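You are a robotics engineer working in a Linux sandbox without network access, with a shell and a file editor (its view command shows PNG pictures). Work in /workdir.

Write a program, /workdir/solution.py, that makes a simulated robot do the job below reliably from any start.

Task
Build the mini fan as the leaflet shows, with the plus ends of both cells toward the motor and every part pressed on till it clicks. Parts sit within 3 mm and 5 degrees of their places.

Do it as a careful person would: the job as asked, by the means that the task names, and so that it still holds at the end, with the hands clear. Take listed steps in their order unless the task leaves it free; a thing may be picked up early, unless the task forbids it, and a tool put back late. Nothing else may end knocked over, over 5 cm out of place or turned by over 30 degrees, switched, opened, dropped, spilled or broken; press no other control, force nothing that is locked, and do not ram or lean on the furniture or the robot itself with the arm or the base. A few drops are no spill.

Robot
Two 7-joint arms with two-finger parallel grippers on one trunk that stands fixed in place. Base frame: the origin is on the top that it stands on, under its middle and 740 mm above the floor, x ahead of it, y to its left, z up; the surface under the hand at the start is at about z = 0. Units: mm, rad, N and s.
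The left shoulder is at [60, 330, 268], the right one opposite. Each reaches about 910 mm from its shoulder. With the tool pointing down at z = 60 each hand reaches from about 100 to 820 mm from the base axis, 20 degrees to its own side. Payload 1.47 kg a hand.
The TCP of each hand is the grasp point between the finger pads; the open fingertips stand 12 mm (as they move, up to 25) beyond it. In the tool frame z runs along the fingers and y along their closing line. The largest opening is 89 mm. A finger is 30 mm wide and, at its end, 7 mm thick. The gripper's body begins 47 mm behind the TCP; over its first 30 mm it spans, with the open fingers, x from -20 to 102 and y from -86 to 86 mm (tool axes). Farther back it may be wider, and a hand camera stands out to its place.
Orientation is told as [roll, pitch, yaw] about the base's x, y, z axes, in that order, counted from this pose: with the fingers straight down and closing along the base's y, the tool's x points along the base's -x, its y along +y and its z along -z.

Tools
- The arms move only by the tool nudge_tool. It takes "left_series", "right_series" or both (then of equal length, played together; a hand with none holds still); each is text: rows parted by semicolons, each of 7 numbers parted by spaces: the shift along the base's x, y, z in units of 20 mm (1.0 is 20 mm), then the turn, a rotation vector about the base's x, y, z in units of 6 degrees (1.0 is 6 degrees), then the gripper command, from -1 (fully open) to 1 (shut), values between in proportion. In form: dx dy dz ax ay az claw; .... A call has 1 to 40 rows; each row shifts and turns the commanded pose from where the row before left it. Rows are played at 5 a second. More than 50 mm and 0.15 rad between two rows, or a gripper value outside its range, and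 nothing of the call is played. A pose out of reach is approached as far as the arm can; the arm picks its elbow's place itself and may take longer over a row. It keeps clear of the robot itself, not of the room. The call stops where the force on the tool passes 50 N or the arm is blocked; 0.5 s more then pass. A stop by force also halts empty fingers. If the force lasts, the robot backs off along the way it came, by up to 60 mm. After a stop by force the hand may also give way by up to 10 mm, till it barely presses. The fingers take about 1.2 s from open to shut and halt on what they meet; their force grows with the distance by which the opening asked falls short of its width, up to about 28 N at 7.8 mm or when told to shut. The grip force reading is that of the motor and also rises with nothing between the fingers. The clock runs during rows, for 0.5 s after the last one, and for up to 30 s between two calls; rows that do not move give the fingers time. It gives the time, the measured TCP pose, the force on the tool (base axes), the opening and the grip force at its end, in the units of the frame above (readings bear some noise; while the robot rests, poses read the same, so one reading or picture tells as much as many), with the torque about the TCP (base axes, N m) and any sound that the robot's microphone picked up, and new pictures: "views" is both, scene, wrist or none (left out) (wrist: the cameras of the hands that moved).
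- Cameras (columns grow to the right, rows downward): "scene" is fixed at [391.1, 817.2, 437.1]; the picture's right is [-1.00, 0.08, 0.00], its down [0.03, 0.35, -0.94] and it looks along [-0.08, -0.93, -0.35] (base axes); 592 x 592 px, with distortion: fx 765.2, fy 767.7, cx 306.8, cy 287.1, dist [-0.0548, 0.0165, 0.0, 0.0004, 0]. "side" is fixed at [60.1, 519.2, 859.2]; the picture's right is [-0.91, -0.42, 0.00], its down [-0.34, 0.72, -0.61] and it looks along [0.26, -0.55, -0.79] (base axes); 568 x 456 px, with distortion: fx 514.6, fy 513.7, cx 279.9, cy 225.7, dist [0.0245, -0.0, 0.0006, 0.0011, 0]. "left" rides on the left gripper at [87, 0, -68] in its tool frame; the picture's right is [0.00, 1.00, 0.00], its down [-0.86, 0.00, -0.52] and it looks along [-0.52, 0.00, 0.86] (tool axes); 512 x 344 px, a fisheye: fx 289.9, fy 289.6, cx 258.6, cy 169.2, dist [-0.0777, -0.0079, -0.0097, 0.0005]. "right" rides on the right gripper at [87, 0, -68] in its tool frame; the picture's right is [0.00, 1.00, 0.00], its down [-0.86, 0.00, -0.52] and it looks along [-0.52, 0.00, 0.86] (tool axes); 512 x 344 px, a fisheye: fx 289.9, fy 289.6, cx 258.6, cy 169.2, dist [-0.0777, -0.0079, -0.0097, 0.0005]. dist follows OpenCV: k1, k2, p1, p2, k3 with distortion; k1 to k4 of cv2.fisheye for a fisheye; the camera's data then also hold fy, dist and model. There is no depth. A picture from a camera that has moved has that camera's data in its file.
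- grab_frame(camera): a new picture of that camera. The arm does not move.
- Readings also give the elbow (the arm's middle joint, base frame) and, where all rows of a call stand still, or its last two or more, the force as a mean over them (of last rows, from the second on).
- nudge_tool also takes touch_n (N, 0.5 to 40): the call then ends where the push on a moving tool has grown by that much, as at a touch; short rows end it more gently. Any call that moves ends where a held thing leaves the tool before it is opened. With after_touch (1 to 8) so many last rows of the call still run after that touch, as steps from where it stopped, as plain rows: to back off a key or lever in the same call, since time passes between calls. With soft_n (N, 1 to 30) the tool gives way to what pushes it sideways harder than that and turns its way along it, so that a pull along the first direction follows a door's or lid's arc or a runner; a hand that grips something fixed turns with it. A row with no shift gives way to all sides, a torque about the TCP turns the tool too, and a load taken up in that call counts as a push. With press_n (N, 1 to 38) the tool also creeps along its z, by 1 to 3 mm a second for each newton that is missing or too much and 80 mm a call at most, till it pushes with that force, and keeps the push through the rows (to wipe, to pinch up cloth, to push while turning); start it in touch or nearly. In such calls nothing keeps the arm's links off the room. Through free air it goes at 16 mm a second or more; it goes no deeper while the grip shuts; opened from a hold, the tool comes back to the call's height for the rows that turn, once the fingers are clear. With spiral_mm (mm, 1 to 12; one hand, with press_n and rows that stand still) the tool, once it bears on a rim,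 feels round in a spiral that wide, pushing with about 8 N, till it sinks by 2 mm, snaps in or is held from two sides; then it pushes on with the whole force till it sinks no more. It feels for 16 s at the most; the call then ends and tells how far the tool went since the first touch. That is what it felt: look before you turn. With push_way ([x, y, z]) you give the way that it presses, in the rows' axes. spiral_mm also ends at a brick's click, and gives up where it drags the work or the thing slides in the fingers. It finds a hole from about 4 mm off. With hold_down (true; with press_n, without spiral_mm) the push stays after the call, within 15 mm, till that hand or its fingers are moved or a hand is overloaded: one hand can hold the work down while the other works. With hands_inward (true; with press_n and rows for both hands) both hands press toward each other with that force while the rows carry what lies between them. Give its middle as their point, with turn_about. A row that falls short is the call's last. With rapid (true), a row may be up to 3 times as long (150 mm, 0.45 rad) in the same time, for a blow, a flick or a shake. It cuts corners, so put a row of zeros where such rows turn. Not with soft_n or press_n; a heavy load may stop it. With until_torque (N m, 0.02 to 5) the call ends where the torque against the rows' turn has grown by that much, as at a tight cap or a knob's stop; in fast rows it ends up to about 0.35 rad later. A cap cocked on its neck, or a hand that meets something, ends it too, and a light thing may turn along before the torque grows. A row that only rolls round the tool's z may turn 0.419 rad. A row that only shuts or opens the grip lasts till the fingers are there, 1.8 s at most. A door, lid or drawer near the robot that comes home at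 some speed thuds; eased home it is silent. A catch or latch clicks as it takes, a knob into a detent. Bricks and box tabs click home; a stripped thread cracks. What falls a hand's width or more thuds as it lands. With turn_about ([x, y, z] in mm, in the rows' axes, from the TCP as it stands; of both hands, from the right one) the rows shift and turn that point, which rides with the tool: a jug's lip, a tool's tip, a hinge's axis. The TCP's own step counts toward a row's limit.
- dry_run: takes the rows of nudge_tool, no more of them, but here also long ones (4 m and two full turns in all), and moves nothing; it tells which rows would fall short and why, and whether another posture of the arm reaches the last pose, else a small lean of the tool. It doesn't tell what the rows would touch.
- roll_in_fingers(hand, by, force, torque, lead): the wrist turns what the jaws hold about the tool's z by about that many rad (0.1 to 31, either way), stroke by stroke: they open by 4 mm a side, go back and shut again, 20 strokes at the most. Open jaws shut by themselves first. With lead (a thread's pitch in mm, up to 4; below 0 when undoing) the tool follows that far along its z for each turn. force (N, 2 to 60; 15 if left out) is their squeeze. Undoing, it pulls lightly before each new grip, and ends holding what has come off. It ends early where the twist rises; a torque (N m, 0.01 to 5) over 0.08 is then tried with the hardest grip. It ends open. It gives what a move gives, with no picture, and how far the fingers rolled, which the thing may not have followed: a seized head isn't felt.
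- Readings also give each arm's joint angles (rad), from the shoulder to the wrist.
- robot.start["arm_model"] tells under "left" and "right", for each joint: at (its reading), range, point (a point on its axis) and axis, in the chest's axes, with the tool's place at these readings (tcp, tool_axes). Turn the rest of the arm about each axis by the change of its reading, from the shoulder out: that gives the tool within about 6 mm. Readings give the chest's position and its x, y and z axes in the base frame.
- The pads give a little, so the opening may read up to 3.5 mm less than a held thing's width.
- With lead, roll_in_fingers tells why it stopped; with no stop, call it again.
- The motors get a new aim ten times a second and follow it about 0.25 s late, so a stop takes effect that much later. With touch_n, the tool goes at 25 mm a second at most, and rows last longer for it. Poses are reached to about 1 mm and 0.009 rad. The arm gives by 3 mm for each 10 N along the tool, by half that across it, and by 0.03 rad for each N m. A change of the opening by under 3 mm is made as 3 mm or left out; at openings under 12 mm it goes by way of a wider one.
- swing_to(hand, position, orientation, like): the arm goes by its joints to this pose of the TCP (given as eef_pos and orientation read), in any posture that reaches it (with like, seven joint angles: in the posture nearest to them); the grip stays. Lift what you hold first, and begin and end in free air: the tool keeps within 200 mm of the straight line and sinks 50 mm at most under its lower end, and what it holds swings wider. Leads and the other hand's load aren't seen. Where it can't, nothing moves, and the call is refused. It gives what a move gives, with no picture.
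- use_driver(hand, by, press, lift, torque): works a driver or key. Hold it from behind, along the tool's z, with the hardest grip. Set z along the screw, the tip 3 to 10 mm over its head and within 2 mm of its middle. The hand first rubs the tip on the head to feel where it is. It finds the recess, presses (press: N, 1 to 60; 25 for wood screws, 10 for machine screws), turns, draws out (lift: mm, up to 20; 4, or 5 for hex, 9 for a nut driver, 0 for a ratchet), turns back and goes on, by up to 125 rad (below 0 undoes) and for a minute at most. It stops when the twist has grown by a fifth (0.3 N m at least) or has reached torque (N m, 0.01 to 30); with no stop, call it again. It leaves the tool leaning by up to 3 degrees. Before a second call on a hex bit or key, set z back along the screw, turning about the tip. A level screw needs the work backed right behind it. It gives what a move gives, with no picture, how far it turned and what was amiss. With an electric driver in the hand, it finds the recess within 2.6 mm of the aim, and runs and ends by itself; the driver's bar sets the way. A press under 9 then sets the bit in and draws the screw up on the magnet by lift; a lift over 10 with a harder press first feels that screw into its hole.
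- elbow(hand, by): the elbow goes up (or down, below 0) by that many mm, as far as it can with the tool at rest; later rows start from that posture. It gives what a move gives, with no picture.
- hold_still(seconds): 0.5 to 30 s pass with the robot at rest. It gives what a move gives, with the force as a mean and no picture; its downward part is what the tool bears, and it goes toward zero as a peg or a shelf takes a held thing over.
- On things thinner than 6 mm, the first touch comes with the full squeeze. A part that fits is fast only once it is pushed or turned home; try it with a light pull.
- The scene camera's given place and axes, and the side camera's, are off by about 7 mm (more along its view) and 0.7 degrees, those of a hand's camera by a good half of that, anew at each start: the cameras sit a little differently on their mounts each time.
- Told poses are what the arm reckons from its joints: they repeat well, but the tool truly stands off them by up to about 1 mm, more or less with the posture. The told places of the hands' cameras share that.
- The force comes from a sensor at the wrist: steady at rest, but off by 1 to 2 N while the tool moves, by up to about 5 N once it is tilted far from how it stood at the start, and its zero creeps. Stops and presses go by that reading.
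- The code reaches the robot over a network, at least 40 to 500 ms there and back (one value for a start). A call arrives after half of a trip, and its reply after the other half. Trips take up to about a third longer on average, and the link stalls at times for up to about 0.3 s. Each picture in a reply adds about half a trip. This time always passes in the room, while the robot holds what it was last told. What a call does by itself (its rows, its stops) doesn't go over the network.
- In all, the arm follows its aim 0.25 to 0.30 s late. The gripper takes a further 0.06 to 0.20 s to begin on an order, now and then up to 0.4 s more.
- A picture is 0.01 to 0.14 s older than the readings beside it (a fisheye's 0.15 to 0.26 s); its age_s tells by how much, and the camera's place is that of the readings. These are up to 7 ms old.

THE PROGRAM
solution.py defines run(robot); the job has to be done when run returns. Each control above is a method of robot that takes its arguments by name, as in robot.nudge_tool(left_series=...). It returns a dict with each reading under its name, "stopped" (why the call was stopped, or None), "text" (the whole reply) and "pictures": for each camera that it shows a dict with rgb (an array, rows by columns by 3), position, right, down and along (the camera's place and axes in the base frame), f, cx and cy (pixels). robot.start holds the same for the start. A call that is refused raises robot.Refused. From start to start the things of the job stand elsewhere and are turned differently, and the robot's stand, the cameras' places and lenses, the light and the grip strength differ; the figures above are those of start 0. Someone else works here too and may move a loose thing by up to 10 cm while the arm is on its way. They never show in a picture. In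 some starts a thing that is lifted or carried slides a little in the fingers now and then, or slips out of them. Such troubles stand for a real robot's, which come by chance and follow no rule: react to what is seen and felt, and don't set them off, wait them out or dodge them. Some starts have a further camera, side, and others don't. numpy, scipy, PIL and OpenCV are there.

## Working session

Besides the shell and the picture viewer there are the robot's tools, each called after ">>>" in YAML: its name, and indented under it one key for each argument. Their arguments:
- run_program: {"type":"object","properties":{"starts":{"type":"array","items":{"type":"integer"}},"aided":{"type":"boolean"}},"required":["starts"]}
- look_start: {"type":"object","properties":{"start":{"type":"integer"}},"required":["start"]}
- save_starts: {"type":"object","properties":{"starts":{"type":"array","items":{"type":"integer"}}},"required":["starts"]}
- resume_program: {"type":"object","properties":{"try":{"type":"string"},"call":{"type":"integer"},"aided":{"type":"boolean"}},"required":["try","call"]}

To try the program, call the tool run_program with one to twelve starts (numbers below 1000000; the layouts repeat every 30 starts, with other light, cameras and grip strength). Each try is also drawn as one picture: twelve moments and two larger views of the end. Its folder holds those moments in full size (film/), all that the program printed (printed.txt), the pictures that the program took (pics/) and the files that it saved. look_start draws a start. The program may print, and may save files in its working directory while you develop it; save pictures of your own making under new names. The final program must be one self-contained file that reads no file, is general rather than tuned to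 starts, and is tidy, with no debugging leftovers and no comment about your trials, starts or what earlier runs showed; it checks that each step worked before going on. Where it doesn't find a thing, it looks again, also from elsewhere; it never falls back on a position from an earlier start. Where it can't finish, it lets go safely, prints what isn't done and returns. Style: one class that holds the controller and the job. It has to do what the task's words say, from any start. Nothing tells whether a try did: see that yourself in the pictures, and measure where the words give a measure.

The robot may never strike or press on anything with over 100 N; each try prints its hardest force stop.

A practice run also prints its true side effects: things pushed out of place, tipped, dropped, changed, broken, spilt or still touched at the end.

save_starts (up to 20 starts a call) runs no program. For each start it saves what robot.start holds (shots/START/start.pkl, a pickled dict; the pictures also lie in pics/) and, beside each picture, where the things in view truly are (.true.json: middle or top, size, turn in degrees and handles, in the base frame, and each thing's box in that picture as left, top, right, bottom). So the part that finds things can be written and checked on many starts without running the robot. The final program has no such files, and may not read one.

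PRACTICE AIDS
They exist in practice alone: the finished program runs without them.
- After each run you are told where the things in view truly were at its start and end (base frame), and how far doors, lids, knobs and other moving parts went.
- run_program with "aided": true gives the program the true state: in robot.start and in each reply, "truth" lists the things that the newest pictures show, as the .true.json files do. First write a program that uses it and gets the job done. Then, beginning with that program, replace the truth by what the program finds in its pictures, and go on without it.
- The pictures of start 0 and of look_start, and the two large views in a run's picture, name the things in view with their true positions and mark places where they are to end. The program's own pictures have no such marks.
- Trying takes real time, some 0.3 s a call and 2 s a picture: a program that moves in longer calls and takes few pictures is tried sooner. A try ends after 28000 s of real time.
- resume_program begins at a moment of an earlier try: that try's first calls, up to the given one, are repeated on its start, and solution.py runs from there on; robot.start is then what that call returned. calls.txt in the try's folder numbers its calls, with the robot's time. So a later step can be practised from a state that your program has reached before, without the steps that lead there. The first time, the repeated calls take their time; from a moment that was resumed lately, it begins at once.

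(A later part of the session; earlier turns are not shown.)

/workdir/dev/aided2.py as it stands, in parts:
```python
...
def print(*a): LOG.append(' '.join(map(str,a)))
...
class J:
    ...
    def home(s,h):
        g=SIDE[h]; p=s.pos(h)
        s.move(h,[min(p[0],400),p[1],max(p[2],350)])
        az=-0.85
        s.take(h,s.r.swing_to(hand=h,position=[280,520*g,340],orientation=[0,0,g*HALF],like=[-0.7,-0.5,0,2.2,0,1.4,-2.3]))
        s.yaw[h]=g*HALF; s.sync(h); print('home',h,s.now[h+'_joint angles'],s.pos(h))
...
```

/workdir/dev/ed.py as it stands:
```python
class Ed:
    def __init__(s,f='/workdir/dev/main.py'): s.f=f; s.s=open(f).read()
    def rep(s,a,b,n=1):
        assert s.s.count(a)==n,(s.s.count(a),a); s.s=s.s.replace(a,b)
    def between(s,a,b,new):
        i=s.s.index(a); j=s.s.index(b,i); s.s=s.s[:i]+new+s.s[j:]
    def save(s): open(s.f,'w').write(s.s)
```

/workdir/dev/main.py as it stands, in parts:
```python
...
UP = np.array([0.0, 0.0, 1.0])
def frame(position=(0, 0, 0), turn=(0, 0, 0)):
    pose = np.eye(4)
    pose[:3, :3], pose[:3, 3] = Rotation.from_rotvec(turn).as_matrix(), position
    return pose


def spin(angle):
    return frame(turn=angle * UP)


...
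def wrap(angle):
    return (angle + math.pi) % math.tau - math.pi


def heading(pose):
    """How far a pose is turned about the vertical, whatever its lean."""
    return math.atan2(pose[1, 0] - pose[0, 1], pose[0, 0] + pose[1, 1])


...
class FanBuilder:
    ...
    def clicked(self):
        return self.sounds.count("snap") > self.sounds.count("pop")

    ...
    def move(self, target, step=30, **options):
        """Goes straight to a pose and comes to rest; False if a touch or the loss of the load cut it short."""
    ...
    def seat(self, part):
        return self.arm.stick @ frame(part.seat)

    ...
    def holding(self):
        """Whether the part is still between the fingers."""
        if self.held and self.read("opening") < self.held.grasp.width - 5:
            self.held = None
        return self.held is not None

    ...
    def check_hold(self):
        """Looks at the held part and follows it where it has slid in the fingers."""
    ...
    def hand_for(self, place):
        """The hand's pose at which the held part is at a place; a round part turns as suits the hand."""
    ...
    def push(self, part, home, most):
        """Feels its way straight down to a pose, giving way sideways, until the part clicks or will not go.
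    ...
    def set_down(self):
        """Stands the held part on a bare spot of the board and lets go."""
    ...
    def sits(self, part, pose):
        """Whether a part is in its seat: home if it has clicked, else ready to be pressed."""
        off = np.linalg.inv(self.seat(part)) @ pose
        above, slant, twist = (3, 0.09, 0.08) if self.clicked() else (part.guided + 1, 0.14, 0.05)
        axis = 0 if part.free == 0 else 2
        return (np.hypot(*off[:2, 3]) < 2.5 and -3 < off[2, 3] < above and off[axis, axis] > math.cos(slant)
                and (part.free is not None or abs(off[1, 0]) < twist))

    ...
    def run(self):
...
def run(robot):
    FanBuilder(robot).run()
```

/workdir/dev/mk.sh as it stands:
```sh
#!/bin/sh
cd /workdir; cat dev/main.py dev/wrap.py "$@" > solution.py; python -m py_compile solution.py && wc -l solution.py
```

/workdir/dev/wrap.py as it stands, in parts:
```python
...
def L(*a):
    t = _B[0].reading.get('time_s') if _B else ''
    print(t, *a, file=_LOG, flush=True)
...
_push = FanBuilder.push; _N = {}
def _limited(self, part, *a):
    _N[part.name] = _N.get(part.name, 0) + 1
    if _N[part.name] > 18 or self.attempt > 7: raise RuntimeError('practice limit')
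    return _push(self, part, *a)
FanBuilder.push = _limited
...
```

View /workdir/m1.png

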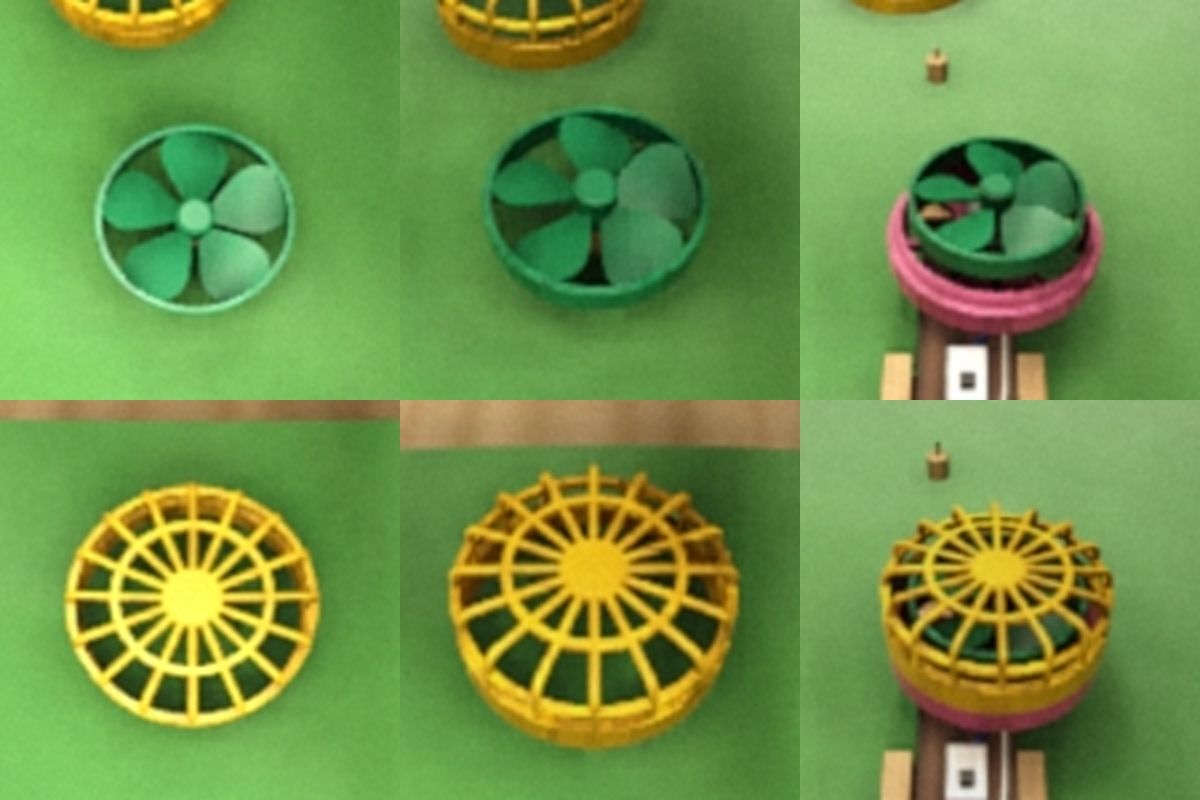

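View /workdir/start0/pics/000_side.png

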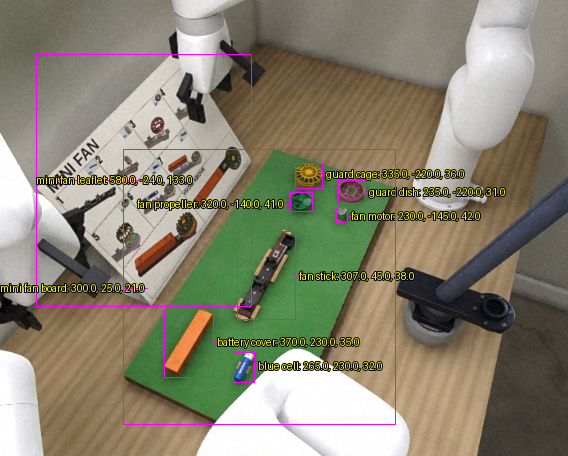

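```bash
cd /workdir && python - <<'E'
import sys; sys.path.insert(0,'dev')
from ed import Ed
e=Ed()
e.rep('''    def push(self, part, home, most):
        """Feels its way straight down to a pose, giving way sideways, until the part clicks or will not go.

        Ends with the push taken off, and tells how far above the pose it ended.
''','''    def push(self, part, home, most, lowest=-2.5):
        """Feels its way straight down to a pose, giving way sideways, until the part clicks or will not go.

        Ends with the push taken off, at the latest at the lowest height over the pose, and tells that height.
''')
e.rep('force[2] > limit or height < -2.5:','force[2] > limit or height < lowest:')
e.rep('''    def insert(self, part):''','''    def straighten(self, place):
        """Turns the held part to its place's heading where it has turned between the fingers."""
        for _ in range(3):
            self.check_hold()
            pose = self.pose @ self.held.pose
            twist = wrap(heading(place) - heading(pose))
            if abs(twist) < 0.03:
                return
            self.move(frame(pose[:3, 3], twist * UP) @ frame(-pose[:3, 3]) @ self.pose)

    def insert(self, part):''')
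e.rep('''                height = self.push(part, home, 22)
''','''                if part is DISH:  # the motor leaves it room to turn, and the catch keeps it as it then is
                    self.push(part, home, part.gentle, lowest=part.guided)
                    if not self.holding():
                        break
                    self.straighten(place)
                height = self.push(part, self.hand_for(place), 22)
''')
e.rep('''                at_seat = lie is part and self.sits(part, pose)
''','''                at_seat = lie is part and self.sits(part, pose)
                if not at_seat and self.clicked() and np.linalg.norm((pose - self.seat(part))[:2, 3]) < 4:
                    self.askew.append(part)  # a pull on it would only lift the stick out of its cradle
                    at_seat = True
''')
e.rep('''        self.done = []
''','''        self.done = []
        self.askew = []
''')
e.rep('''            print("The fan is built: all seven parts clicked home.")
''','''            print("The fan is built: all seven parts have clicked.")
''')
e.rep('''        try:
            if self.holding():
                self.set_down()
            for self.arm in sorted''','''        for part in self.askew:
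            print(f"Not right: the {part.name} seems to have clicked on askew.")
        try:
            if self.holding():
                self.set_down()
            for self.arm in sorted''')
e.save()
E
cat > dev/x_twist.py <<'E'

# practice only: puts the dish on twisted, then stops
import zlib
def TEST(b):
    rng = np.random.default_rng(zlib.crc32(np.array(b.robot.start['left_joint angles']).tobytes()))
    ch = b.check_hold; n = [0]; build = b.build_in
    def check():
        ch()
        if b.held.part is DISH and not n[0]:
            n[0] = 1; a = math.radians(rng.choice([-12, -9, -7, -4, 0, 4, 7, 9, 12])); print('TWIST', round(math.degrees(a))); L('TWIST', round(math.degrees(a)))
            b.held.pose = b.held.pose @ spin(a); b.held.look = b.held.look @ spin(a)
    b.check_hold = check
    def short(part):
        if part is PROPELLER: raise RuntimeError('end of test')
        build(part)
    b.build_in = short
    b.run()
E
awk 'length>120' dev/main.py; dev/mk.sh dev/x_twist.py
```

```text
1144 solution.py
```

>>> run_program:
  starts: [64,63,67,71,72,73,74,76,77,78,79,80]
  aided: true

```text
start 64: the program ran to its end; ended at 184 s after 145 calls; force stops 0; side effects: fan dish is still touched; picture: runs/033_start64/film.png
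truly, at the start (base frame, mm): fan motor middle [230.0, -195.0, 42.0], turned -90.0 degrees; guard dish middle [235.0, -270.0, 31.0], turned -90.0 degrees; fan propeller middle [320.0, -190.0, 41.0], turned -90.0 degrees; guard cage middle [335.0, -270.0, 36.0], turned -90.0 degrees; blue cell middle [215.0, 180.0, 32.0], turned -90.0 degrees; blue cell middle [265.0, 180.0, 32.0], turned -90.0 degrees; battery cover middle [370.0, 180.0, 35.0], turned -90.0 degrees; mini fan leaflet middle [568.0, -94.0, 133.0], turned -87.0 degrees; fan stick middle [308.0, -5.0, 38.0], turned -90.0 degrees; mini fan board middle [300.0, -25.0, 21.0], turned -90.0 degrees
truly, at the end (base frame, mm): fan motor middle [302.0, -87.0, 45.0], turned -90.0 degrees; guard dish middle [302.0, -86.0, 63.0], turned -100.0 degrees; fan propeller middle [320.0, -190.0, 41.0], turned -90.0 degrees; guard cage middle [335.0, -270.0, 36.0], turned -90.0 degrees; blue cell middle [215.0, 180.0, 32.0], turned -90.0 degrees; blue cell middle [265.0, 180.0, 32.0], turned -90.0 degrees; battery cover middle [370.0, 180.0, 35.0], turned -90.0 degrees; mini fan board middle [300.0, -25.0, 21.0], turned -90.0 degrees; fan stick middle [307.0, -5.0, 38.0], turned -90.0 degrees; mini fan leaflet middle [568.0, -94.0, 133.0], turned -87.0 degrees
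TWIST 9
CRASH  ~~~~~^^
  File "solution.py", line 1046, in run
    self.build_in(part)
    ~~~~~~~~~~~~~^^^^^^
  File "solution.py", line 1142, in short
    build(part)
    ~~~~~^^^^^^
  File "solution.py", line 1104, in f
    r = g(self, *a, **k)
  File "solution.py", line 1029, in build_in
    at_seat = self.insert(part)
  File "solution.py", line 1104, in f
    r = g(self, *a, **k)
  File "solution.py", line 971, in insert
    self.push(part, home, part.gentle, lowest=part.guided)
    ~~~~~~~~~^^^^^^^^^^^^^^^^^^^^^^^^^^^^^^^^^^^^^^^^^^^^^
TypeError: _limited() got an unexpected keyword argument 'lowest'

start 63: the program ran to its end; ended at 246 s after 155 calls; force stops 0; side effects: fan dish is still touched; picture: runs/033_start63/film.png
truly, at the start (base frame, mm): fan motor middle [280.0, -45.0, 42.0], turned -90.0 degrees; guard dish middle [285.0, -120.0, 31.0], turned -90.0 degrees; fan propeller middle [370.0, -40.0, 41.0], turned -90.0 degrees; guard cage middle [385.0, -120.0, 36.0], turned -90.0 degrees; blue cell middle [265.0, 330.0, 32.0], turned -90.0 degrees; blue cell middle [315.0, 330.0, 32.0], turned -90.0 degrees; battery cover middle [420.0, 330.0, 35.0], turned -90.0 degrees; mini fan leaflet middle [626.0, 144.0, 133.0], turned -86.0 degrees; fan stick middle [357.0, 145.0, 38.0], turned -90.0 degrees; mini fan board middle [350.0, 125.0, 21.0], turned -90.0 degrees
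truly, at the end (base frame, mm): fan motor middle [352.0, 63.0, 45.0], turned -90.0 degrees; guard dish middle [351.0, 64.0, 61.0], turned -97.0 degrees; fan propeller middle [370.0, -40.0, 41.0], turned -90.0 degrees; guard cage middle [385.0, -120.0, 36.0], turned -90.0 degrees; blue cell middle [265.0, 330.0, 32.0], turned -90.0 degrees; blue cell middle [315.0, 330.0, 32.0], turned -90.0 degrees; battery cover middle [420.0, 330.0, 35.0], turned -90.0 degrees; mini fan board middle [350.0, 125.0, 21.0], turned -90.0 degrees; fan stick middle [358.0, 145.0, 38.0], turned -90.0 degrees; mini fan leaflet middle [626.0, 144.0, 133.0], turned -86.0 degrees
TWIST 7
CRASH  ~~~~~^^
  File "solution.py", line 1046, in run
    self.build_in(part)
    ~~~~~~~~~~~~~^^^^^^
  File "solution.py", line 1142, in short
    build(part)
    ~~~~~^^^^^^
  File "solution.py", line 1104, in f
    r = g(self, *a, **k)
  File "solution.py", line 1029, in build_in
    at_seat = self.insert(part)
  File "solution.py", line 1104, in f
    r = g(self, *a, **k)
  File "solution.py", line 971, in insert
    self.push(part, home, part.gentle, lowest=part.guided)
    ~~~~~~~~~^^^^^^^^^^^^^^^^^^^^^^^^^^^^^^^^^^^^^^^^^^^^^
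TypeError: _limited() got an unexpected keyword argument 'lowest'

start 67: the program ran to its end; ended at 180 s after 152 calls; force stops 0; side effects: fan dish is still touched; picture: runs/033_start67/film.png
truly, at the start (base frame, mm): fan motor middle [280.0, -145.0, 42.0], turned -90.0 degrees; guard dish middle [285.0, -220.0, 31.0], turned -90.0 degrees; fan propeller middle [370.0, -140.0, 41.0], turned -90.0 degrees; guard cage middle [385.0, -220.0, 36.0], turned -90.0 degrees; blue cell middle [265.0, 230.0, 32.0], turned -90.0 degrees; blue cell middle [315.0, 230.0, 32.0], turned -90.0 degrees; battery cover middle [420.0, 230.0, 35.0], turned -90.0 degrees; fan stick middle [357.0, 45.0, 38.0], turned -90.0 degrees; mini fan board middle [350.0, 25.0, 21.0], turned -90.0 degrees; mini fan leaflet middle [630.0, 54.0, 133.0], turned -88.0 degrees
truly, at the end (base frame, mm): fan motor middle [353.0, -37.0, 45.0], turned -90.0 degrees; guard dish middle [354.0, -36.0, 62.0], turned -82.0 degrees; fan propeller middle [370.0, -140.0, 41.0], turned -90.0 degrees; guard cage middle [385.0, -220.0, 36.0], turned -90.0 degrees; blue cell middle [265.0, 230.0, 32.0], turned -90.0 degrees; blue cell middle [315.0, 230.0, 32.0], turned -90.0 degrees; battery cover middle [420.0, 230.0, 35.0], turned -90.0 degrees; mini fan board middle [350.0, 25.0, 21.0], turned -90.0 degrees; fan stick middle [358.0, 45.0, 38.0], turned -90.0 degrees; mini fan leaflet middle [630.0, 54.0, 133.0], turned -88.0 degrees
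TWIST -9
CRASH  ~~~~~^^
  File "solution.py", line 1046, in run
    self.build_in(part)
    ~~~~~~~~~~~~~^^^^^^
  File "solution.py", line 1142, in short
    build(part)
    ~~~~~^^^^^^
  File "solution.py", line 1104, in f
    r = g(self, *a, **k)
  File "solution.py", line 1029, in build_in
    at_seat = self.insert(part)
  File "solution.py", line 1104, in f
    r = g(self, *a, **k)
  File "solution.py", line 971, in insert
    self.push(part, home, part.gentle, lowest=part.guided)
    ~~~~~~~~~^^^^^^^^^^^^^^^^^^^^^^^^^^^^^^^^^^^^^^^^^^^^^
TypeError: _limited() got an unexpected keyword argument 'lowest'

start 71: the program ran to its end; ended at 200 s after 144 calls; force stops 0; side effects: fan dish is still touched; picture: runs/033_start71/film.png
truly, at the start (base frame, mm): fan motor middle [280.0, -145.0, 42.0], turned -90.0 degrees; guard dish middle [285.0, -220.0, 31.0], turned -90.0 degrees; fan propeller middle [370.0, -140.0, 41.0], turned -90.0 degrees; guard cage middle [385.0, -220.0, 36.0], turned -90.0 degrees; blue cell middle [265.0, 230.0, 32.0], turned -90.0 degrees; blue cell middle [315.0, 230.0, 32.0], turned -90.0 degrees; battery cover middle [420.0, 230.0, 35.0], turned -90.0 degrees; fan stick middle [357.0, 45.0, 38.0], turned -90.0 degrees; mini fan board middle [350.0, 25.0, 21.0], turned -90.0 degrees; mini fan leaflet middle [613.0, 20.0, 133.0], turned -91.0 degrees
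truly, at the end (base frame, mm): fan motor middle [353.0, -37.0, 45.0], turned -89.0 degrees; guard dish middle [353.0, -36.0, 61.0], turned -75.0 degrees; fan propeller middle [370.0, -140.0, 41.0], turned -90.0 degrees; guard cage middle [385.0, -220.0, 36.0], turned -90.0 degrees; blue cell middle [265.0, 230.0, 32.0], turned -90.0 degrees; blue cell middle [315.0, 230.0, 32.0], turned -90.0 degrees; battery cover middle [420.0, 230.0, 35.0], turned -90.0 degrees; mini fan board middle [350.0, 25.0, 21.0], turned -90.0 degrees; fan stick middle [358.0, 45.0, 38.0], turned -90.0 degrees; mini fan leaflet middle [613.0, 20.0, 133.0], turned -91.0 degrees
TWIST -7
CRASH  ~~~~~^^
  File "solution.py", line 1046, in run
    self.build_in(part)
    ~~~~~~~~~~~~~^^^^^^
  File "solution.py", line 1142, in short
    build(part)
    ~~~~~^^^^^^
  File "solution.py", line 1104, in f
    r = g(self, *a, **k)
  File "solution.py", line 1029, in build_in
    at_seat = self.insert(part)
  File "solution.py", line 1104, in f
    r = g(self, *a, **k)
  File "solution.py", line 971, in insert
    self.push(part, home, part.gentle, lowest=part.guided)
    ~~~~~~~~~^^^^^^^^^^^^^^^^^^^^^^^^^^^^^^^^^^^^^^^^^^^^^
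TypeError: _limited() got an unexpected keyword argument 'lowest'

start 72: the program ran to its end; ended at 191 s after 149 calls; force stops 0; side effects: fan dish is still touched; picture: runs/033_start72/film.png
truly, at the start (base frame, mm): fan motor middle [280.0, -145.0, 42.0], turned -90.0 degrees; guard dish middle [285.0, -220.0, 31.0], turned -90.0 degrees; fan propeller middle [370.0, -140.0, 41.0], turned -90.0 degrees; guard cage middle [385.0, -220.0, 36.0], turned -90.0 degrees; blue cell middle [265.0, 230.0, 32.0], turned -90.0 degrees; blue cell middle [315.0, 230.0, 32.0], turned -90.0 degrees; battery cover middle [420.0, 230.0, 35.0], turned -90.0 degrees; fan stick middle [357.0, 45.0, 38.0], turned -90.0 degrees; mini fan board middle [350.0, 25.0, 21.0], turned -90.0 degrees; mini fan leaflet middle [625.0, 76.0, 133.0], turned -89.0 degrees
truly, at the end (base frame, mm): fan motor middle [352.0, -38.0, 45.0], turned -90.0 degrees; guard dish middle [352.0, -38.0, 62.0], turned -90.0 degrees; fan propeller middle [370.0, -140.0, 41.0], turned -90.0 degrees; guard cage middle [385.0, -220.0, 36.0], turned -90.0 degrees; blue cell middle [265.0, 230.0, 32.0], turned -90.0 degrees; blue cell middle [315.0, 230.0, 32.0], turned -90.0 degrees; battery cover middle [420.0, 230.0, 35.0], turned -90.0 degrees; mini fan board middle [350.0, 25.0, 21.0], turned -90.0 degrees; fan stick middle [357.0, 44.0, 38.0], turned -90.0 degrees; mini fan leaflet middle [625.0, 76.0, 133.0], turned -89.0 degrees
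TWIST 0
CRASH  ~~~~~^^
  File "solution.py", line 1046, in run
    self.build_in(part)
    ~~~~~~~~~~~~~^^^^^^
  File "solution.py", line 1142, in short
    build(part)
    ~~~~~^^^^^^
  File "solution.py", line 1104, in f
    r = g(self, *a, **k)
  File "solution.py", line 1029, in build_in
    at_seat = self.insert(part)
  File "solution.py", line 1104, in f
    r = g(self, *a, **k)
  File "solution.py", line 971, in insert
    self.push(part, home, part.gentle, lowest=part.guided)
    ~~~~~~~~~^^^^^^^^^^^^^^^^^^^^^^^^^^^^^^^^^^^^^^^^^^^^^
TypeError: _limited() got an unexpected keyword argument 'lowest'

start 73: the program ran to its end; ended at 214 s after 147 calls; force stops 0; side effects: fan dish is still touched; picture: runs/033_start73/film.png
truly, at the start (base frame, mm): fan motor middle [230.0, -145.0, 42.0], turned -90.0 degrees; guard dish middle [235.0, -220.0, 31.0], turned -90.0 degrees; fan propeller middle [320.0, -140.0, 41.0], turned -90.0 degrees; guard cage middle [335.0, -220.0, 36.0], turned -90.0 degrees; blue cell middle [215.0, 230.0, 32.0], turned -90.0 degrees; blue cell middle [265.0, 230.0, 32.0], turned -90.0 degrees; battery cover middle [370.0, 230.0, 35.0], turned -90.0 degrees; mini fan leaflet middle [571.0, 36.0, 133.0], turned -89.0 degrees; fan stick middle [307.0, 45.0, 38.0], turned -90.0 degrees; mini fan board middle [300.0, 25.0, 21.0], turned -90.0 degrees
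truly, at the end (base frame, mm): fan motor middle [303.0, -37.0, 45.0], turned -90.0 degrees; guard dish middle [302.0, -36.0, 61.0], turned -82.0 degrees; fan propeller middle [320.0, -140.0, 41.0], turned -90.0 degrees; guard cage middle [335.0, -220.0, 36.0], turned -90.0 degrees; blue cell middle [215.0, 230.0, 32.0], turned -90.0 degrees; blue cell middle [265.0, 230.0, 32.0], turned -90.0 degrees; battery cover middle [370.0, 230.0, 35.0], turned -90.0 degrees; mini fan board middle [300.0, 25.0, 21.0], turned -90.0 degrees; fan stick middle [307.0, 45.0, 38.0], turned -90.0 degrees; mini fan leaflet middle [571.0, 36.0, 133.0], turned -89.0 degrees
TWIST -7
CRASH  ~~~~~^^
  File "solution.py", line 1046, in run
    self.build_in(part)
    ~~~~~~~~~~~~~^^^^^^
  File "solution.py", line 1142, in short
    build(part)
    ~~~~~^^^^^^
  File "solution.py", line 1104, in f
    r = g(self, *a, **k)
  File "solution.py", line 1029, in build_in
    at_seat = self.insert(part)
  File "solution.py", line 1104, in f
    r = g(self, *a, **k)
  File "solution.py", line 971, in insert
    self.push(part, home, part.gentle, lowest=part.guided)
    ~~~~~~~~~^^^^^^^^^^^^^^^^^^^^^^^^^^^^^^^^^^^^^^^^^^^^^
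TypeError: _limited() got an unexpected keyword argument 'lowest'

start 74: the program ran to its end; ended at 195 s after 154 calls; force stops 0; side effects: fan dish is still touched; picture: runs/033_start74/film.png
truly, at the start (base frame, mm): fan motor middle [280.0, -145.0, 42.0], turned -90.0 degrees; guard dish middle [285.0, -220.0, 31.0], turned -90.0 degrees; fan propeller middle [370.0, -140.0, 41.0], turned -90.0 degrees; guard cage middle [385.0, -220.0, 36.0], turned -90.0 degrees; blue cell middle [265.0, 230.0, 32.0], turned -90.0 degrees; blue cell middle [315.0, 230.0, 32.0], turned -90.0 degrees; battery cover middle [420.0, 230.0, 35.0], turned -90.0 degrees; fan stick middle [357.0, 45.0, 38.0], turned -90.0 degrees; mini fan board middle [350.0, 25.0, 21.0], turned -90.0 degrees; mini fan leaflet middle [619.0, 39.0, 133.0], turned -91.0 degrees
truly, at the end (base frame, mm): fan motor middle [352.0, -38.0, 45.0], turned -90.0 degrees; guard dish middle [353.0, -37.0, 62.0], turned -83.0 degrees; fan propeller middle [370.0, -140.0, 41.0], turned -90.0 degrees; guard cage middle [385.0, -220.0, 36.0], turned -90.0 degrees; blue cell middle [265.0, 230.0, 32.0], turned -90.0 degrees; blue cell middle [315.0, 230.0, 32.0], turned -90.0 degrees; battery cover middle [420.0, 230.0, 35.0], turned -90.0 degrees; mini fan board middle [350.0, 25.0, 21.0], turned -90.0 degrees; fan stick middle [357.0, 44.0, 38.0], turned -90.0 degrees; mini fan leaflet middle [619.0, 39.0, 133.0], turned -91.0 degrees
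TWIST -7
CRASH  ~~~~~^^
  File "solution.py", line 1046, in run
    self.build_in(part)
    ~~~~~~~~~~~~~^^^^^^
  File "solution.py", line 1142, in short
    build(part)
    ~~~~~^^^^^^
  File "solution.py", line 1104, in f
    r = g(self, *a, **k)
  File "solution.py", line 1029, in build_in
    at_seat = self.insert(part)
  File "solution.py", line 1104, in f
    r = g(self, *a, **k)
  File "solution.py", line 971, in insert
    self.push(part, home, part.gentle, lowest=part.guided)
    ~~~~~~~~~^^^^^^^^^^^^^^^^^^^^^^^^^^^^^^^^^^^^^^^^^^^^^
TypeError: _limited() got an unexpected keyword argument 'lowest'

start 76: the program ran to its end; ended at 185 s after 149 calls; force stops 0; side effects: fan dish is still touched; picture: runs/033_start76/film.png
truly, at the start (base frame, mm): fan motor middle [280.0, -145.0, 42.0], turned -90.0 degrees; guard dish middle [285.0, -220.0, 31.0], turned -90.0 degrees; fan propeller middle [370.0, -140.0, 41.0], turned -90.0 degrees; guard cage middle [385.0, -220.0, 36.0], turned -90.0 degrees; blue cell middle [265.0, 230.0, 32.0], turned -90.0 degrees; blue cell middle [315.0, 230.0, 32.0], turned -90.0 degrees; battery cover middle [420.0, 230.0, 35.0], turned -90.0 degrees; fan stick middle [357.0, 45.0, 38.0], turned -90.0 degrees; mini fan board middle [350.0, 25.0, 21.0], turned -90.0 degrees; mini fan leaflet middle [620.0, 63.0, 133.0], turned -91.0 degrees
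truly, at the end (base frame, mm): fan motor middle [352.0, -37.0, 45.0], turned -90.0 degrees; guard dish middle [351.0, -36.0, 61.0], turned -102.0 degrees; fan propeller middle [370.0, -140.0, 41.0], turned -90.0 degrees; guard cage middle [385.0, -220.0, 36.0], turned -90.0 degrees; blue cell middle [265.0, 230.0, 32.0], turned -90.0 degrees; blue cell middle [315.0, 230.0, 32.0], turned -90.0 degrees; battery cover middle [420.0, 230.0, 35.0], turned -90.0 degrees; mini fan board middle [350.0, 25.0, 21.0], turned -90.0 degrees; fan stick middle [357.0, 45.0, 38.0], turned -90.0 degrees; mini fan leaflet middle [620.0, 63.0, 133.0], turned -91.0 degrees
TWIST 12
CRASH  ~~~~~^^
  File "solution.py", line 1046, in run
    self.build_in(part)
    ~~~~~~~~~~~~~^^^^^^
  File "solution.py", line 1142, in short
    build(part)
    ~~~~~^^^^^^
  File "solution.py", line 1104, in f
    r = g(self, *a, **k)
  File "solution.py", line 1029, in build_in
    at_seat = self.insert(part)
  File "solution.py", line 1104, in f
    r = g(self, *a, **k)
  File "solution.py", line 971, in insert
    self.push(part, home, part.gentle, lowest=part.guided)
    ~~~~~~~~~^^^^^^^^^^^^^^^^^^^^^^^^^^^^^^^^^^^^^^^^^^^^^
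TypeError: _limited() got an unexpected keyword argument 'lowest'

start 77: the program ran to its end; ended at 184 s after 150 calls; force stops 0; side effects: fan dish is still touched; picture: runs/033_start77/film.png
truly, at the start (base frame, mm): fan motor middle [280.0, -145.0, 42.0], turned -90.0 degrees; guard dish middle [285.0, -220.0, 31.0], turned -90.0 degrees; fan propeller middle [370.0, -140.0, 41.0], turned -90.0 degrees; guard cage middle [385.0, -220.0, 36.0], turned -90.0 degrees; blue cell middle [265.0, 230.0, 32.0], turned -90.0 degrees; blue cell middle [315.0, 230.0, 32.0], turned -90.0 degrees; battery cover middle [420.0, 230.0, 35.0], turned -90.0 degrees; fan stick middle [357.0, 45.0, 38.0], turned -90.0 degrees; mini fan board middle [350.0, 25.0, 21.0], turned -90.0 degrees; mini fan leaflet middle [631.0, 62.0, 133.0], turned -91.0 degrees
truly, at the end (base frame, mm): fan motor middle [353.0, -37.0, 45.0], turned -89.0 degrees; guard dish middle [353.0, -37.0, 62.0], turned -83.0 degrees; fan propeller middle [370.0, -140.0, 41.0], turned -90.0 degrees; guard cage middle [385.0, -220.0, 36.0], turned -90.0 degrees; blue cell middle [265.0, 230.0, 32.0], turned -90.0 degrees; blue cell middle [315.0, 230.0, 32.0], turned -90.0 degrees; battery cover middle [420.0, 230.0, 35.0], turned -90.0 degrees; mini fan board middle [350.0, 25.0, 21.0], turned -90.0 degrees; fan stick middle [358.0, 45.0, 38.0], turned -90.0 degrees; mini fan leaflet middle [631.0, 62.0, 133.0], turned -91.0 degrees
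TWIST -7
CRASH  ~~~~~^^
  File "solution.py", line 1046, in run
    self.build_in(part)
    ~~~~~~~~~~~~~^^^^^^
  File "solution.py", line 1142, in short
    build(part)
    ~~~~~^^^^^^
  File "solution.py", line 1104, in f
    r = g(self, *a, **k)
  File "solution.py", line 1029, in build_in
    at_seat = self.insert(part)
  File "solution.py", line 1104, in f
    r = g(self, *a, **k)
  File "solution.py", line 971, in insert
    self.push(part, home, part.gentle, lowest=part.guided)
    ~~~~~~~~~^^^^^^^^^^^^^^^^^^^^^^^^^^^^^^^^^^^^^^^^^^^^^
TypeError: _limited() got an unexpected keyword argument 'lowest'

start 78: the program ran to its end; ended at 180 s after 148 calls; force stops 0; side effects: fan dish is still touched; picture: runs/033_start78/film.png
truly, at the start (base frame, mm): fan motor middle [280.0, -145.0, 42.0], turned -90.0 degrees; guard dish middle [285.0, -220.0, 31.0], turned -90.0 degrees; fan propeller middle [370.0, -140.0, 41.0], turned -90.0 degrees; guard cage middle [385.0, -220.0, 36.0], turned -90.0 degrees; blue cell middle [265.0, 230.0, 32.0], turned -90.0 degrees; blue cell middle [315.0, 230.0, 32.0], turned -90.0 degrees; battery cover middle [420.0, 230.0, 35.0], turned -90.0 degrees; fan stick middle [357.0, 45.0, 38.0], turned -90.0 degrees; mini fan leaflet middle [617.0, 50.0, 133.0], turned -91.0 degrees; mini fan board middle [350.0, 25.0, 21.0], turned -90.0 degrees
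truly, at the end (base frame, mm): fan motor middle [353.0, -36.0, 45.0], turned -90.0 degrees; guard dish middle [352.0, -36.0, 62.0], turned -93.0 degrees; fan propeller middle [370.0, -140.0, 41.0], turned -90.0 degrees; guard cage middle [385.0, -220.0, 36.0], turned -90.0 degrees; blue cell middle [265.0, 230.0, 32.0], turned -90.0 degrees; blue cell middle [315.0, 230.0, 32.0], turned -90.0 degrees; battery cover middle [420.0, 230.0, 35.0], turned -90.0 degrees; mini fan board middle [350.0, 25.0, 21.0], turned -90.0 degrees; fan stick middle [357.0, 46.0, 38.0], turned -90.0 degrees; mini fan leaflet middle [617.0, 50.0, 133.0], turned -91.0 degrees
TWIST 4
CRASH  ~~~~~^^
  File "solution.py", line 1046, in run
    self.build_in(part)
    ~~~~~~~~~~~~~^^^^^^
  File "solution.py", line 1142, in short
    build(part)
    ~~~~~^^^^^^
  File "solution.py", line 1104, in f
    r = g(self, *a, **k)
  File "solution.py", line 1029, in build_in
    at_seat = self.insert(part)
  File "solution.py", line 1104, in f
    r = g(self, *a, **k)
  File "solution.py", line 971, in insert
    self.push(part, home, part.gentle, lowest=part.guided)
    ~~~~~~~~~^^^^^^^^^^^^^^^^^^^^^^^^^^^^^^^^^^^^^^^^^^^^^
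TypeError: _limited() got an unexpected keyword argument 'lowest'

start 79: the program ran to its end; ended at 188 s after 161 calls; force stops 0; side effects: fan dish is still touched; picture: runs/033_start79/film.png
truly, at the start (base frame, mm): fan motor middle [280.0, -145.0, 42.0], turned -90.0 degrees; guard dish middle [285.0, -220.0, 31.0], turned -90.0 degrees; fan propeller middle [370.0, -140.0, 41.0], turned -90.0 degrees; guard cage middle [385.0, -220.0, 36.0], turned -90.0 degrees; blue cell middle [265.0, 230.0, 32.0], turned -90.0 degrees; blue cell middle [315.0, 230.0, 32.0], turned -90.0 degrees; battery cover middle [420.0, 230.0, 35.0], turned -90.0 degrees; fan stick middle [357.0, 45.0, 38.0], turned -90.0 degrees; mini fan board middle [350.0, 25.0, 21.0], turned -90.0 degrees; mini fan leaflet middle [615.0, -14.0, 133.0], turned -90.0 degrees
truly, at the end (base frame, mm): fan motor middle [352.0, -37.0, 45.0], turned -90.0 degrees; guard dish middle [352.0, -37.0, 61.0], turned -83.0 degrees; fan propeller middle [370.0, -140.0, 41.0], turned -90.0 degrees; guard cage middle [385.0, -220.0, 36.0], turned -90.0 degrees; blue cell middle [265.0, 230.0, 32.0], turned -90.0 degrees; blue cell middle [315.0, 230.0, 32.0], turned -90.0 degrees; battery cover middle [420.0, 230.0, 35.0], turned -90.0 degrees; mini fan board middle [350.0, 25.0, 21.0], turned -90.0 degrees; fan stick middle [357.0, 45.0, 38.0], turned -90.0 degrees; mini fan leaflet middle [615.0, -14.0, 133.0], turned -90.0 degrees
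TWIST -7
CRASH  ~~~~~^^
  File "solution.py", line 1046, in run
    self.build_in(part)
    ~~~~~~~~~~~~~^^^^^^
  File "solution.py", line 1142, in short
    build(part)
    ~~~~~^^^^^^
  File "solution.py", line 1104, in f
    r = g(self, *a, **k)
  File "solution.py", line 1029, in build_in
    at_seat = self.insert(part)
  File "solution.py", line 1104, in f
    r = g(self, *a, **k)
  File "solution.py", line 971, in insert
    self.push(part, home, part.gentle, lowest=part.guided)
    ~~~~~~~~~^^^^^^^^^^^^^^^^^^^^^^^^^^^^^^^^^^^^^^^^^^^^^
TypeError: _limited() got an unexpected keyword argument 'lowest'

start 80: the program ran to its end; ended at 213 s after 153 calls; force stops 0; side effects: fan dish is still touched; picture: runs/033_start80/film.png
truly, at the start (base frame, mm): fan motor middle [280.0, -145.0, 42.0], turned -90.0 degrees; guard dish middle [285.0, -220.0, 31.0], turned -90.0 degrees; fan propeller middle [370.0, -140.0, 41.0], turned -90.0 degrees; guard cage middle [385.0, -220.0, 36.0], turned -90.0 degrees; blue cell middle [265.0, 230.0, 32.0], turned -90.0 degrees; blue cell middle [315.0, 230.0, 32.0], turned -90.0 degrees; battery cover middle [420.0, 230.0, 35.0], turned -90.0 degrees; fan stick middle [357.0, 45.0, 38.0], turned -90.0 degrees; mini fan board middle [350.0, 25.0, 21.0], turned -90.0 degrees; mini fan leaflet middle [619.0, 31.0, 133.0], turned -89.0 degrees
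truly, at the end (base frame, mm): fan motor middle [352.0, -36.0, 45.0], turned -90.0 degrees; guard dish middle [352.0, -36.0, 62.0], turned -89.0 degrees; fan propeller middle [370.0, -140.0, 41.0], turned -90.0 degrees; guard cage middle [385.0, -220.0, 36.0], turned -90.0 degrees; blue cell middle [265.0, 230.0, 32.0], turned -90.0 degrees; blue cell middle [315.0, 230.0, 32.0], turned -90.0 degrees; battery cover middle [420.0, 230.0, 35.0], turned -90.0 degrees; mini fan board middle [350.0, 25.0, 21.0], turned -90.0 degrees; fan stick middle [357.0, 46.0, 38.0], turned -90.0 degrees; mini fan leaflet middle [619.0, 31.0, 133.0], turned -89.0 degrees
TWIST 0
CRASH  ~~~~~^^
  File "solution.py", line 1046, in run
    self.build_in(part)
    ~~~~~~~~~~~~~^^^^^^
  File "solution.py", line 1142, in short
    build(part)
    ~~~~~^^^^^^
  File "solution.py", line 1104, in f
    r = g(self, *a, **k)
  File "solution.py", line 1029, in build_in
    at_seat = self.insert(part)
  File "solution.py", line 1104, in f
    r = g(self, *a, **k)
  File "solution.py", line 971, in insert
    self.push(part, home, part.gentle, lowest=part.guided)
    ~~~~~~~~~^^^^^^^^^^^^^^^^^^^^^^^^^^^^^^^^^^^^^^^^^^^^^
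TypeError: _limited() got an unexpected keyword argument 'lowest'
```

```bash
cd /workdir && sed -i 's/def _limited(self, part, \*a):/def _limited(self, part, *a, **k):/; s/return _push(self, part, \*a)/return _push(self, part, *a, **k)/' dev/wrap.py && dev/mk.sh dev/x_twist.py; grep -n "check_hold\|pic .*check_hold" runs/033_start71/log.txt | cut -c1-200
```

```text
1144 solution.py
54:145.7    pic 18 0_check_hold [([353.0, -36.0, 77.0], -89.0, 0, 59.0)]
56:145.7 check_hold  => None P(0.3,-0.2,-41.6|-0.0,-0.0,0.0) P(352.6,-34.9,101.7|0.2,0.0,-90.0) w15.2 True
79:197.9    pic 24 1_check_hold [([353.0, -37.0, 76.0], -90.0, 0, 70.0)]
81:197.9 check_hold  => None P(-0.2,0.0,-23.6|0.1,0.2,0.1) P(353.4,-35.9,94.7|-0.3,-0.3,-89.8) w58.1 True
```

>>> run_program:
  starts: [64,63,67,71,72,76,78,79]
  aided: true

```text
start 64: the program ran to its end; ended at 226 s after 187 calls; force stops 0; side effects: none; picture: runs/034_start64/film.png
truly, at the start (base frame, mm): fan motor middle [230.0, -195.0, 42.0], turned -90.0 degrees; guard dish middle [235.0, -270.0, 31.0], turned -90.0 degrees; fan propeller middle [320.0, -190.0, 41.0], turned -90.0 degrees; guard cage middle [335.0, -270.0, 36.0], turned -90.0 degrees; blue cell middle [215.0, 180.0, 32.0], turned -90.0 degrees; blue cell middle [265.0, 180.0, 32.0], turned -90.0 degrees; battery cover middle [370.0, 180.0, 35.0], turned -90.0 degrees; mini fan leaflet middle [568.0, -94.0, 133.0], turned -87.0 degrees; fan stick middle [308.0, -5.0, 38.0], turned -90.0 degrees; mini fan board middle [300.0, -25.0, 21.0], turned -90.0 degrees
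truly, at the end (base frame, mm): fan motor middle [303.0, -86.0, 45.0], turned -89.0 degrees; guard dish middle [303.0, -86.0, 47.0], turned -91.0 degrees; fan propeller middle [320.0, -190.0, 41.0], turned -90.0 degrees; guard cage middle [335.0, -270.0, 36.0], turned -90.0 degrees; blue cell middle [215.0, 180.0, 32.0], turned -90.0 degrees; blue cell middle [265.0, 180.0, 32.0], turned -90.0 degrees; battery cover middle [370.0, 180.0, 35.0], turned -90.0 degrees
TWIST 9
Stopped: end of test. Not fitted: propeller, cage, first cell, second cell, cover

start 63: the program ran to its end; ended at 291 s after 187 calls; force stops 0; side effects: none; picture: runs/034_start63/film.png
truly, at the start (base frame, mm): fan motor middle [280.0, -45.0, 42.0], turned -90.0 degrees; guard dish middle [285.0, -120.0, 31.0], turned -90.0 degrees; fan propeller middle [370.0, -40.0, 41.0], turned -90.0 degrees; guard cage middle [385.0, -120.0, 36.0], turned -90.0 degrees; blue cell middle [265.0, 330.0, 32.0], turned -90.0 degrees; blue cell middle [315.0, 330.0, 32.0], turned -90.0 degrees; battery cover middle [420.0, 330.0, 35.0], turned -90.0 degrees; mini fan leaflet middle [626.0, 144.0, 133.0], turned -86.0 degrees; fan stick middle [357.0, 145.0, 38.0], turned -90.0 degrees; mini fan board middle [350.0, 125.0, 21.0], turned -90.0 degrees
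truly, at the end (base frame, mm): fan motor middle [352.0, 63.0, 45.0], turned -89.0 degrees; guard dish middle [352.0, 63.0, 47.0], turned -91.0 degrees; fan propeller middle [370.0, -40.0, 41.0], turned -90.0 degrees; guard cage middle [385.0, -120.0, 36.0], turned -90.0 degrees; blue cell middle [265.0, 330.0, 32.0], turned -90.0 degrees; blue cell middle [315.0, 330.0, 32.0], turned -90.0 degrees; battery cover middle [420.0, 330.0, 35.0], turned -90.0 degrees
TWIST 7
Stopped: end of test. Not fitted: propeller, cage, first cell, second cell, cover

start 67: the program ran to its end; ended at 211 s after 183 calls; force stops 0; side effects: none; picture: runs/034_start67/film.png
truly, at the start (base frame, mm): fan motor middle [280.0, -145.0, 42.0], turned -90.0 degrees; guard dish middle [285.0, -220.0, 31.0], turned -90.0 degrees; fan propeller middle [370.0, -140.0, 41.0], turned -90.0 degrees; guard cage middle [385.0, -220.0, 36.0], turned -90.0 degrees; blue cell middle [265.0, 230.0, 32.0], turned -90.0 degrees; blue cell middle [315.0, 230.0, 32.0], turned -90.0 degrees; battery cover middle [420.0, 230.0, 35.0], turned -90.0 degrees; fan stick middle [357.0, 45.0, 38.0], turned -90.0 degrees; mini fan board middle [350.0, 25.0, 21.0], turned -90.0 degrees; mini fan leaflet middle [630.0, 54.0, 133.0], turned -88.0 degrees
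truly, at the end (base frame, mm): fan motor middle [353.0, -36.0, 45.0], turned -89.0 degrees; guard dish middle [353.0, -36.0, 47.0], turned -90.0 degrees; fan propeller middle [370.0, -140.0, 41.0], turned -90.0 degrees; guard cage middle [385.0, -220.0, 36.0], turned -90.0 degrees; blue cell middle [265.0, 230.0, 32.0], turned -90.0 degrees; blue cell middle [315.0, 230.0, 32.0], turned -90.0 degrees; battery cover middle [420.0, 230.0, 35.0], turned -90.0 degrees
TWIST -9
Stopped: end of test. Not fitted: propeller, cage, first cell, second cell, cover

start 71: the program ran to its end; ended at 260 s after 195 calls; force stops 0; side effects: none; picture: runs/034_start71/film.png
truly, at the start (base frame, mm): fan motor middle [280.0, -145.0, 42.0], turned -90.0 degrees; guard dish middle [285.0, -220.0, 31.0], turned -90.0 degrees; fan propeller middle [370.0, -140.0, 41.0], turned -90.0 degrees; guard cage middle [385.0, -220.0, 36.0], turned -90.0 degrees; blue cell middle [265.0, 230.0, 32.0], turned -90.0 degrees; blue cell middle [315.0, 230.0, 32.0], turned -90.0 degrees; battery cover middle [420.0, 230.0, 35.0], turned -90.0 degrees; fan stick middle [357.0, 45.0, 38.0], turned -90.0 degrees; mini fan board middle [350.0, 25.0, 21.0], turned -90.0 degrees; mini fan leaflet middle [613.0, 20.0, 133.0], turned -91.0 degrees
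truly, at the end (base frame, mm): fan motor middle [352.0, -37.0, 45.0], turned -90.0 degrees; guard dish middle [352.0, -37.0, 47.0], turned -89.0 degrees; fan propeller middle [370.0, -140.0, 41.0], turned -90.0 degrees; guard cage middle [385.0, -220.0, 36.0], turned -90.0 degrees; blue cell middle [265.0, 230.0, 32.0], turned -90.0 degrees; blue cell middle [315.0, 230.0, 32.0], turned -90.0 degrees; battery cover middle [420.0, 230.0, 35.0], turned -90.0 degrees
TWIST -7
Stopped: end of test. Not fitted: propeller, cage, first cell, second cell, cover

start 72: the program ran to its end; ended at 226 s after 183 calls; force stops 0; side effects: none; picture: runs/034_start72/film.png
truly, at the start (base frame, mm): fan motor middle [280.0, -145.0, 42.0], turned -90.0 degrees; guard dish middle [285.0, -220.0, 31.0], turned -90.0 degrees; fan propeller middle [370.0, -140.0, 41.0], turned -90.0 degrees; guard cage middle [385.0, -220.0, 36.0], turned -90.0 degrees; blue cell middle [265.0, 230.0, 32.0], turned -90.0 degrees; blue cell middle [315.0, 230.0, 32.0], turned -90.0 degrees; battery cover middle [420.0, 230.0, 35.0], turned -90.0 degrees; fan stick middle [357.0, 45.0, 38.0], turned -90.0 degrees; mini fan board middle [350.0, 25.0, 21.0], turned -90.0 degrees; mini fan leaflet middle [625.0, 76.0, 133.0], turned -89.0 degrees
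truly, at the end (base frame, mm): fan motor middle [352.0, -36.0, 45.0], turned -90.0 degrees; guard dish middle [352.0, -36.0, 47.0], turned -90.0 degrees; fan propeller middle [370.0, -140.0, 41.0], turned -90.0 degrees; guard cage middle [385.0, -220.0, 36.0], turned -90.0 degrees; blue cell middle [265.0, 230.0, 32.0], turned -90.0 degrees; blue cell middle [315.0, 230.0, 32.0], turned -90.0 degrees; battery cover middle [420.0, 230.0, 35.0], turned -90.0 degrees
TWIST 0
Stopped: end of test. Not fitted: propeller, cage, first cell, second cell, cover

start 76: the program ran to its end; ended at 218 s after 180 calls; force stops 0; side effects: none; picture: runs/034_start76/film.png
truly, at the start (base frame, mm): fan motor middle [280.0, -145.0, 42.0], turned -90.0 degrees; guard dish middle [285.0, -220.0, 31.0], turned -90.0 degrees; fan propeller middle [370.0, -140.0, 41.0], turned -90.0 degrees; guard cage middle [385.0, -220.0, 36.0], turned -90.0 degrees; blue cell middle [265.0, 230.0, 32.0], turned -90.0 degrees; blue cell middle [315.0, 230.0, 32.0], turned -90.0 degrees; battery cover middle [420.0, 230.0, 35.0], turned -90.0 degrees; fan stick middle [357.0, 45.0, 38.0], turned -90.0 degrees; mini fan board middle [350.0, 25.0, 21.0], turned -90.0 degrees; mini fan leaflet middle [620.0, 63.0, 133.0], turned -91.0 degrees
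truly, at the end (base frame, mm): fan motor middle [352.0, -36.0, 45.0], turned -90.0 degrees; guard dish middle [352.0, -36.0, 47.0], turned -91.0 degrees; fan propeller middle [370.0, -140.0, 41.0], turned -90.0 degrees; guard cage middle [385.0, -220.0, 36.0], turned -90.0 degrees; blue cell middle [265.0, 230.0, 32.0], turned -90.0 degrees; blue cell middle [315.0, 230.0, 32.0], turned -90.0 degrees; battery cover middle [420.0, 230.0, 35.0], turned -90.0 degrees
TWIST 12
Stopped: end of test. Not fitted: propeller, cage, first cell, second cell, cover

start 78: the program ran to its end; ended at 212 s after 180 calls; force stops 0; side effects: none; picture: runs/034_start78/film.png
truly, at the start (base frame, mm): fan motor middle [280.0, -145.0, 42.0], turned -90.0 degrees; guard dish middle [285.0, -220.0, 31.0], turned -90.0 degrees; fan propeller middle [370.0, -140.0, 41.0], turned -90.0 degrees; guard cage middle [385.0, -220.0, 36.0], turned -90.0 degrees; blue cell middle [265.0, 230.0, 32.0], turned -90.0 degrees; blue cell middle [315.0, 230.0, 32.0], turned -90.0 degrees; battery cover middle [420.0, 230.0, 35.0], turned -90.0 degrees; fan stick middle [357.0, 45.0, 38.0], turned -90.0 degrees; mini fan leaflet middle [617.0, 50.0, 133.0], turned -91.0 degrees; mini fan board middle [350.0, 25.0, 21.0], turned -90.0 degrees
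truly, at the end (base frame, mm): fan motor middle [352.0, -36.0, 45.0], turned -90.0 degrees; guard dish middle [352.0, -36.0, 47.0], turned -91.0 degrees; fan propeller middle [370.0, -140.0, 41.0], turned -90.0 degrees; guard cage middle [385.0, -220.0, 36.0], turned -90.0 degrees; blue cell middle [265.0, 230.0, 32.0], turned -90.0 degrees; blue cell middle [315.0, 230.0, 32.0], turned -90.0 degrees; battery cover middle [420.0, 230.0, 35.0], turned -90.0 degrees
TWIST 4
Stopped: end of test. Not fitted: propeller, cage, first cell, second cell, cover

start 79: the program ran to its end; ended at 248 s after 211 calls; force stops 0; side effects: none; picture: runs/034_start79/film.png
truly, at the start (base frame, mm): fan motor middle [280.0, -145.0, 42.0], turned -90.0 degrees; guard dish middle [285.0, -220.0, 31.0], turned -90.0 degrees; fan propeller middle [370.0, -140.0, 41.0], turned -90.0 degrees; guard cage middle [385.0, -220.0, 36.0], turned -90.0 degrees; blue cell middle [265.0, 230.0, 32.0], turned -90.0 degrees; blue cell middle [315.0, 230.0, 32.0], turned -90.0 degrees; battery cover middle [420.0, 230.0, 35.0], turned -90.0 degrees; fan stick middle [357.0, 45.0, 38.0], turned -90.0 degrees; mini fan board middle [350.0, 25.0, 21.0], turned -90.0 degrees; mini fan leaflet middle [615.0, -14.0, 133.0], turned -90.0 degrees
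truly, at the end (base frame, mm): fan motor middle [353.0, -36.0, 45.0], turned -89.0 degrees; guard dish middle [353.0, -36.0, 47.0], turned -90.0 degrees; fan propeller middle [370.0, -140.0, 41.0], turned -90.0 degrees; guard cage middle [385.0, -220.0, 36.0], turned -90.0 degrees; blue cell middle [265.0, 230.0, 32.0], turned -90.0 degrees; blue cell middle [315.0, 230.0, 32.0], turned -90.0 degrees; battery cover middle [420.0, 230.0, 35.0], turned -90.0 degrees
TWIST -7
Stopped: end of test. Not fitted: propeller, cage, first cell, second cell, cover
```

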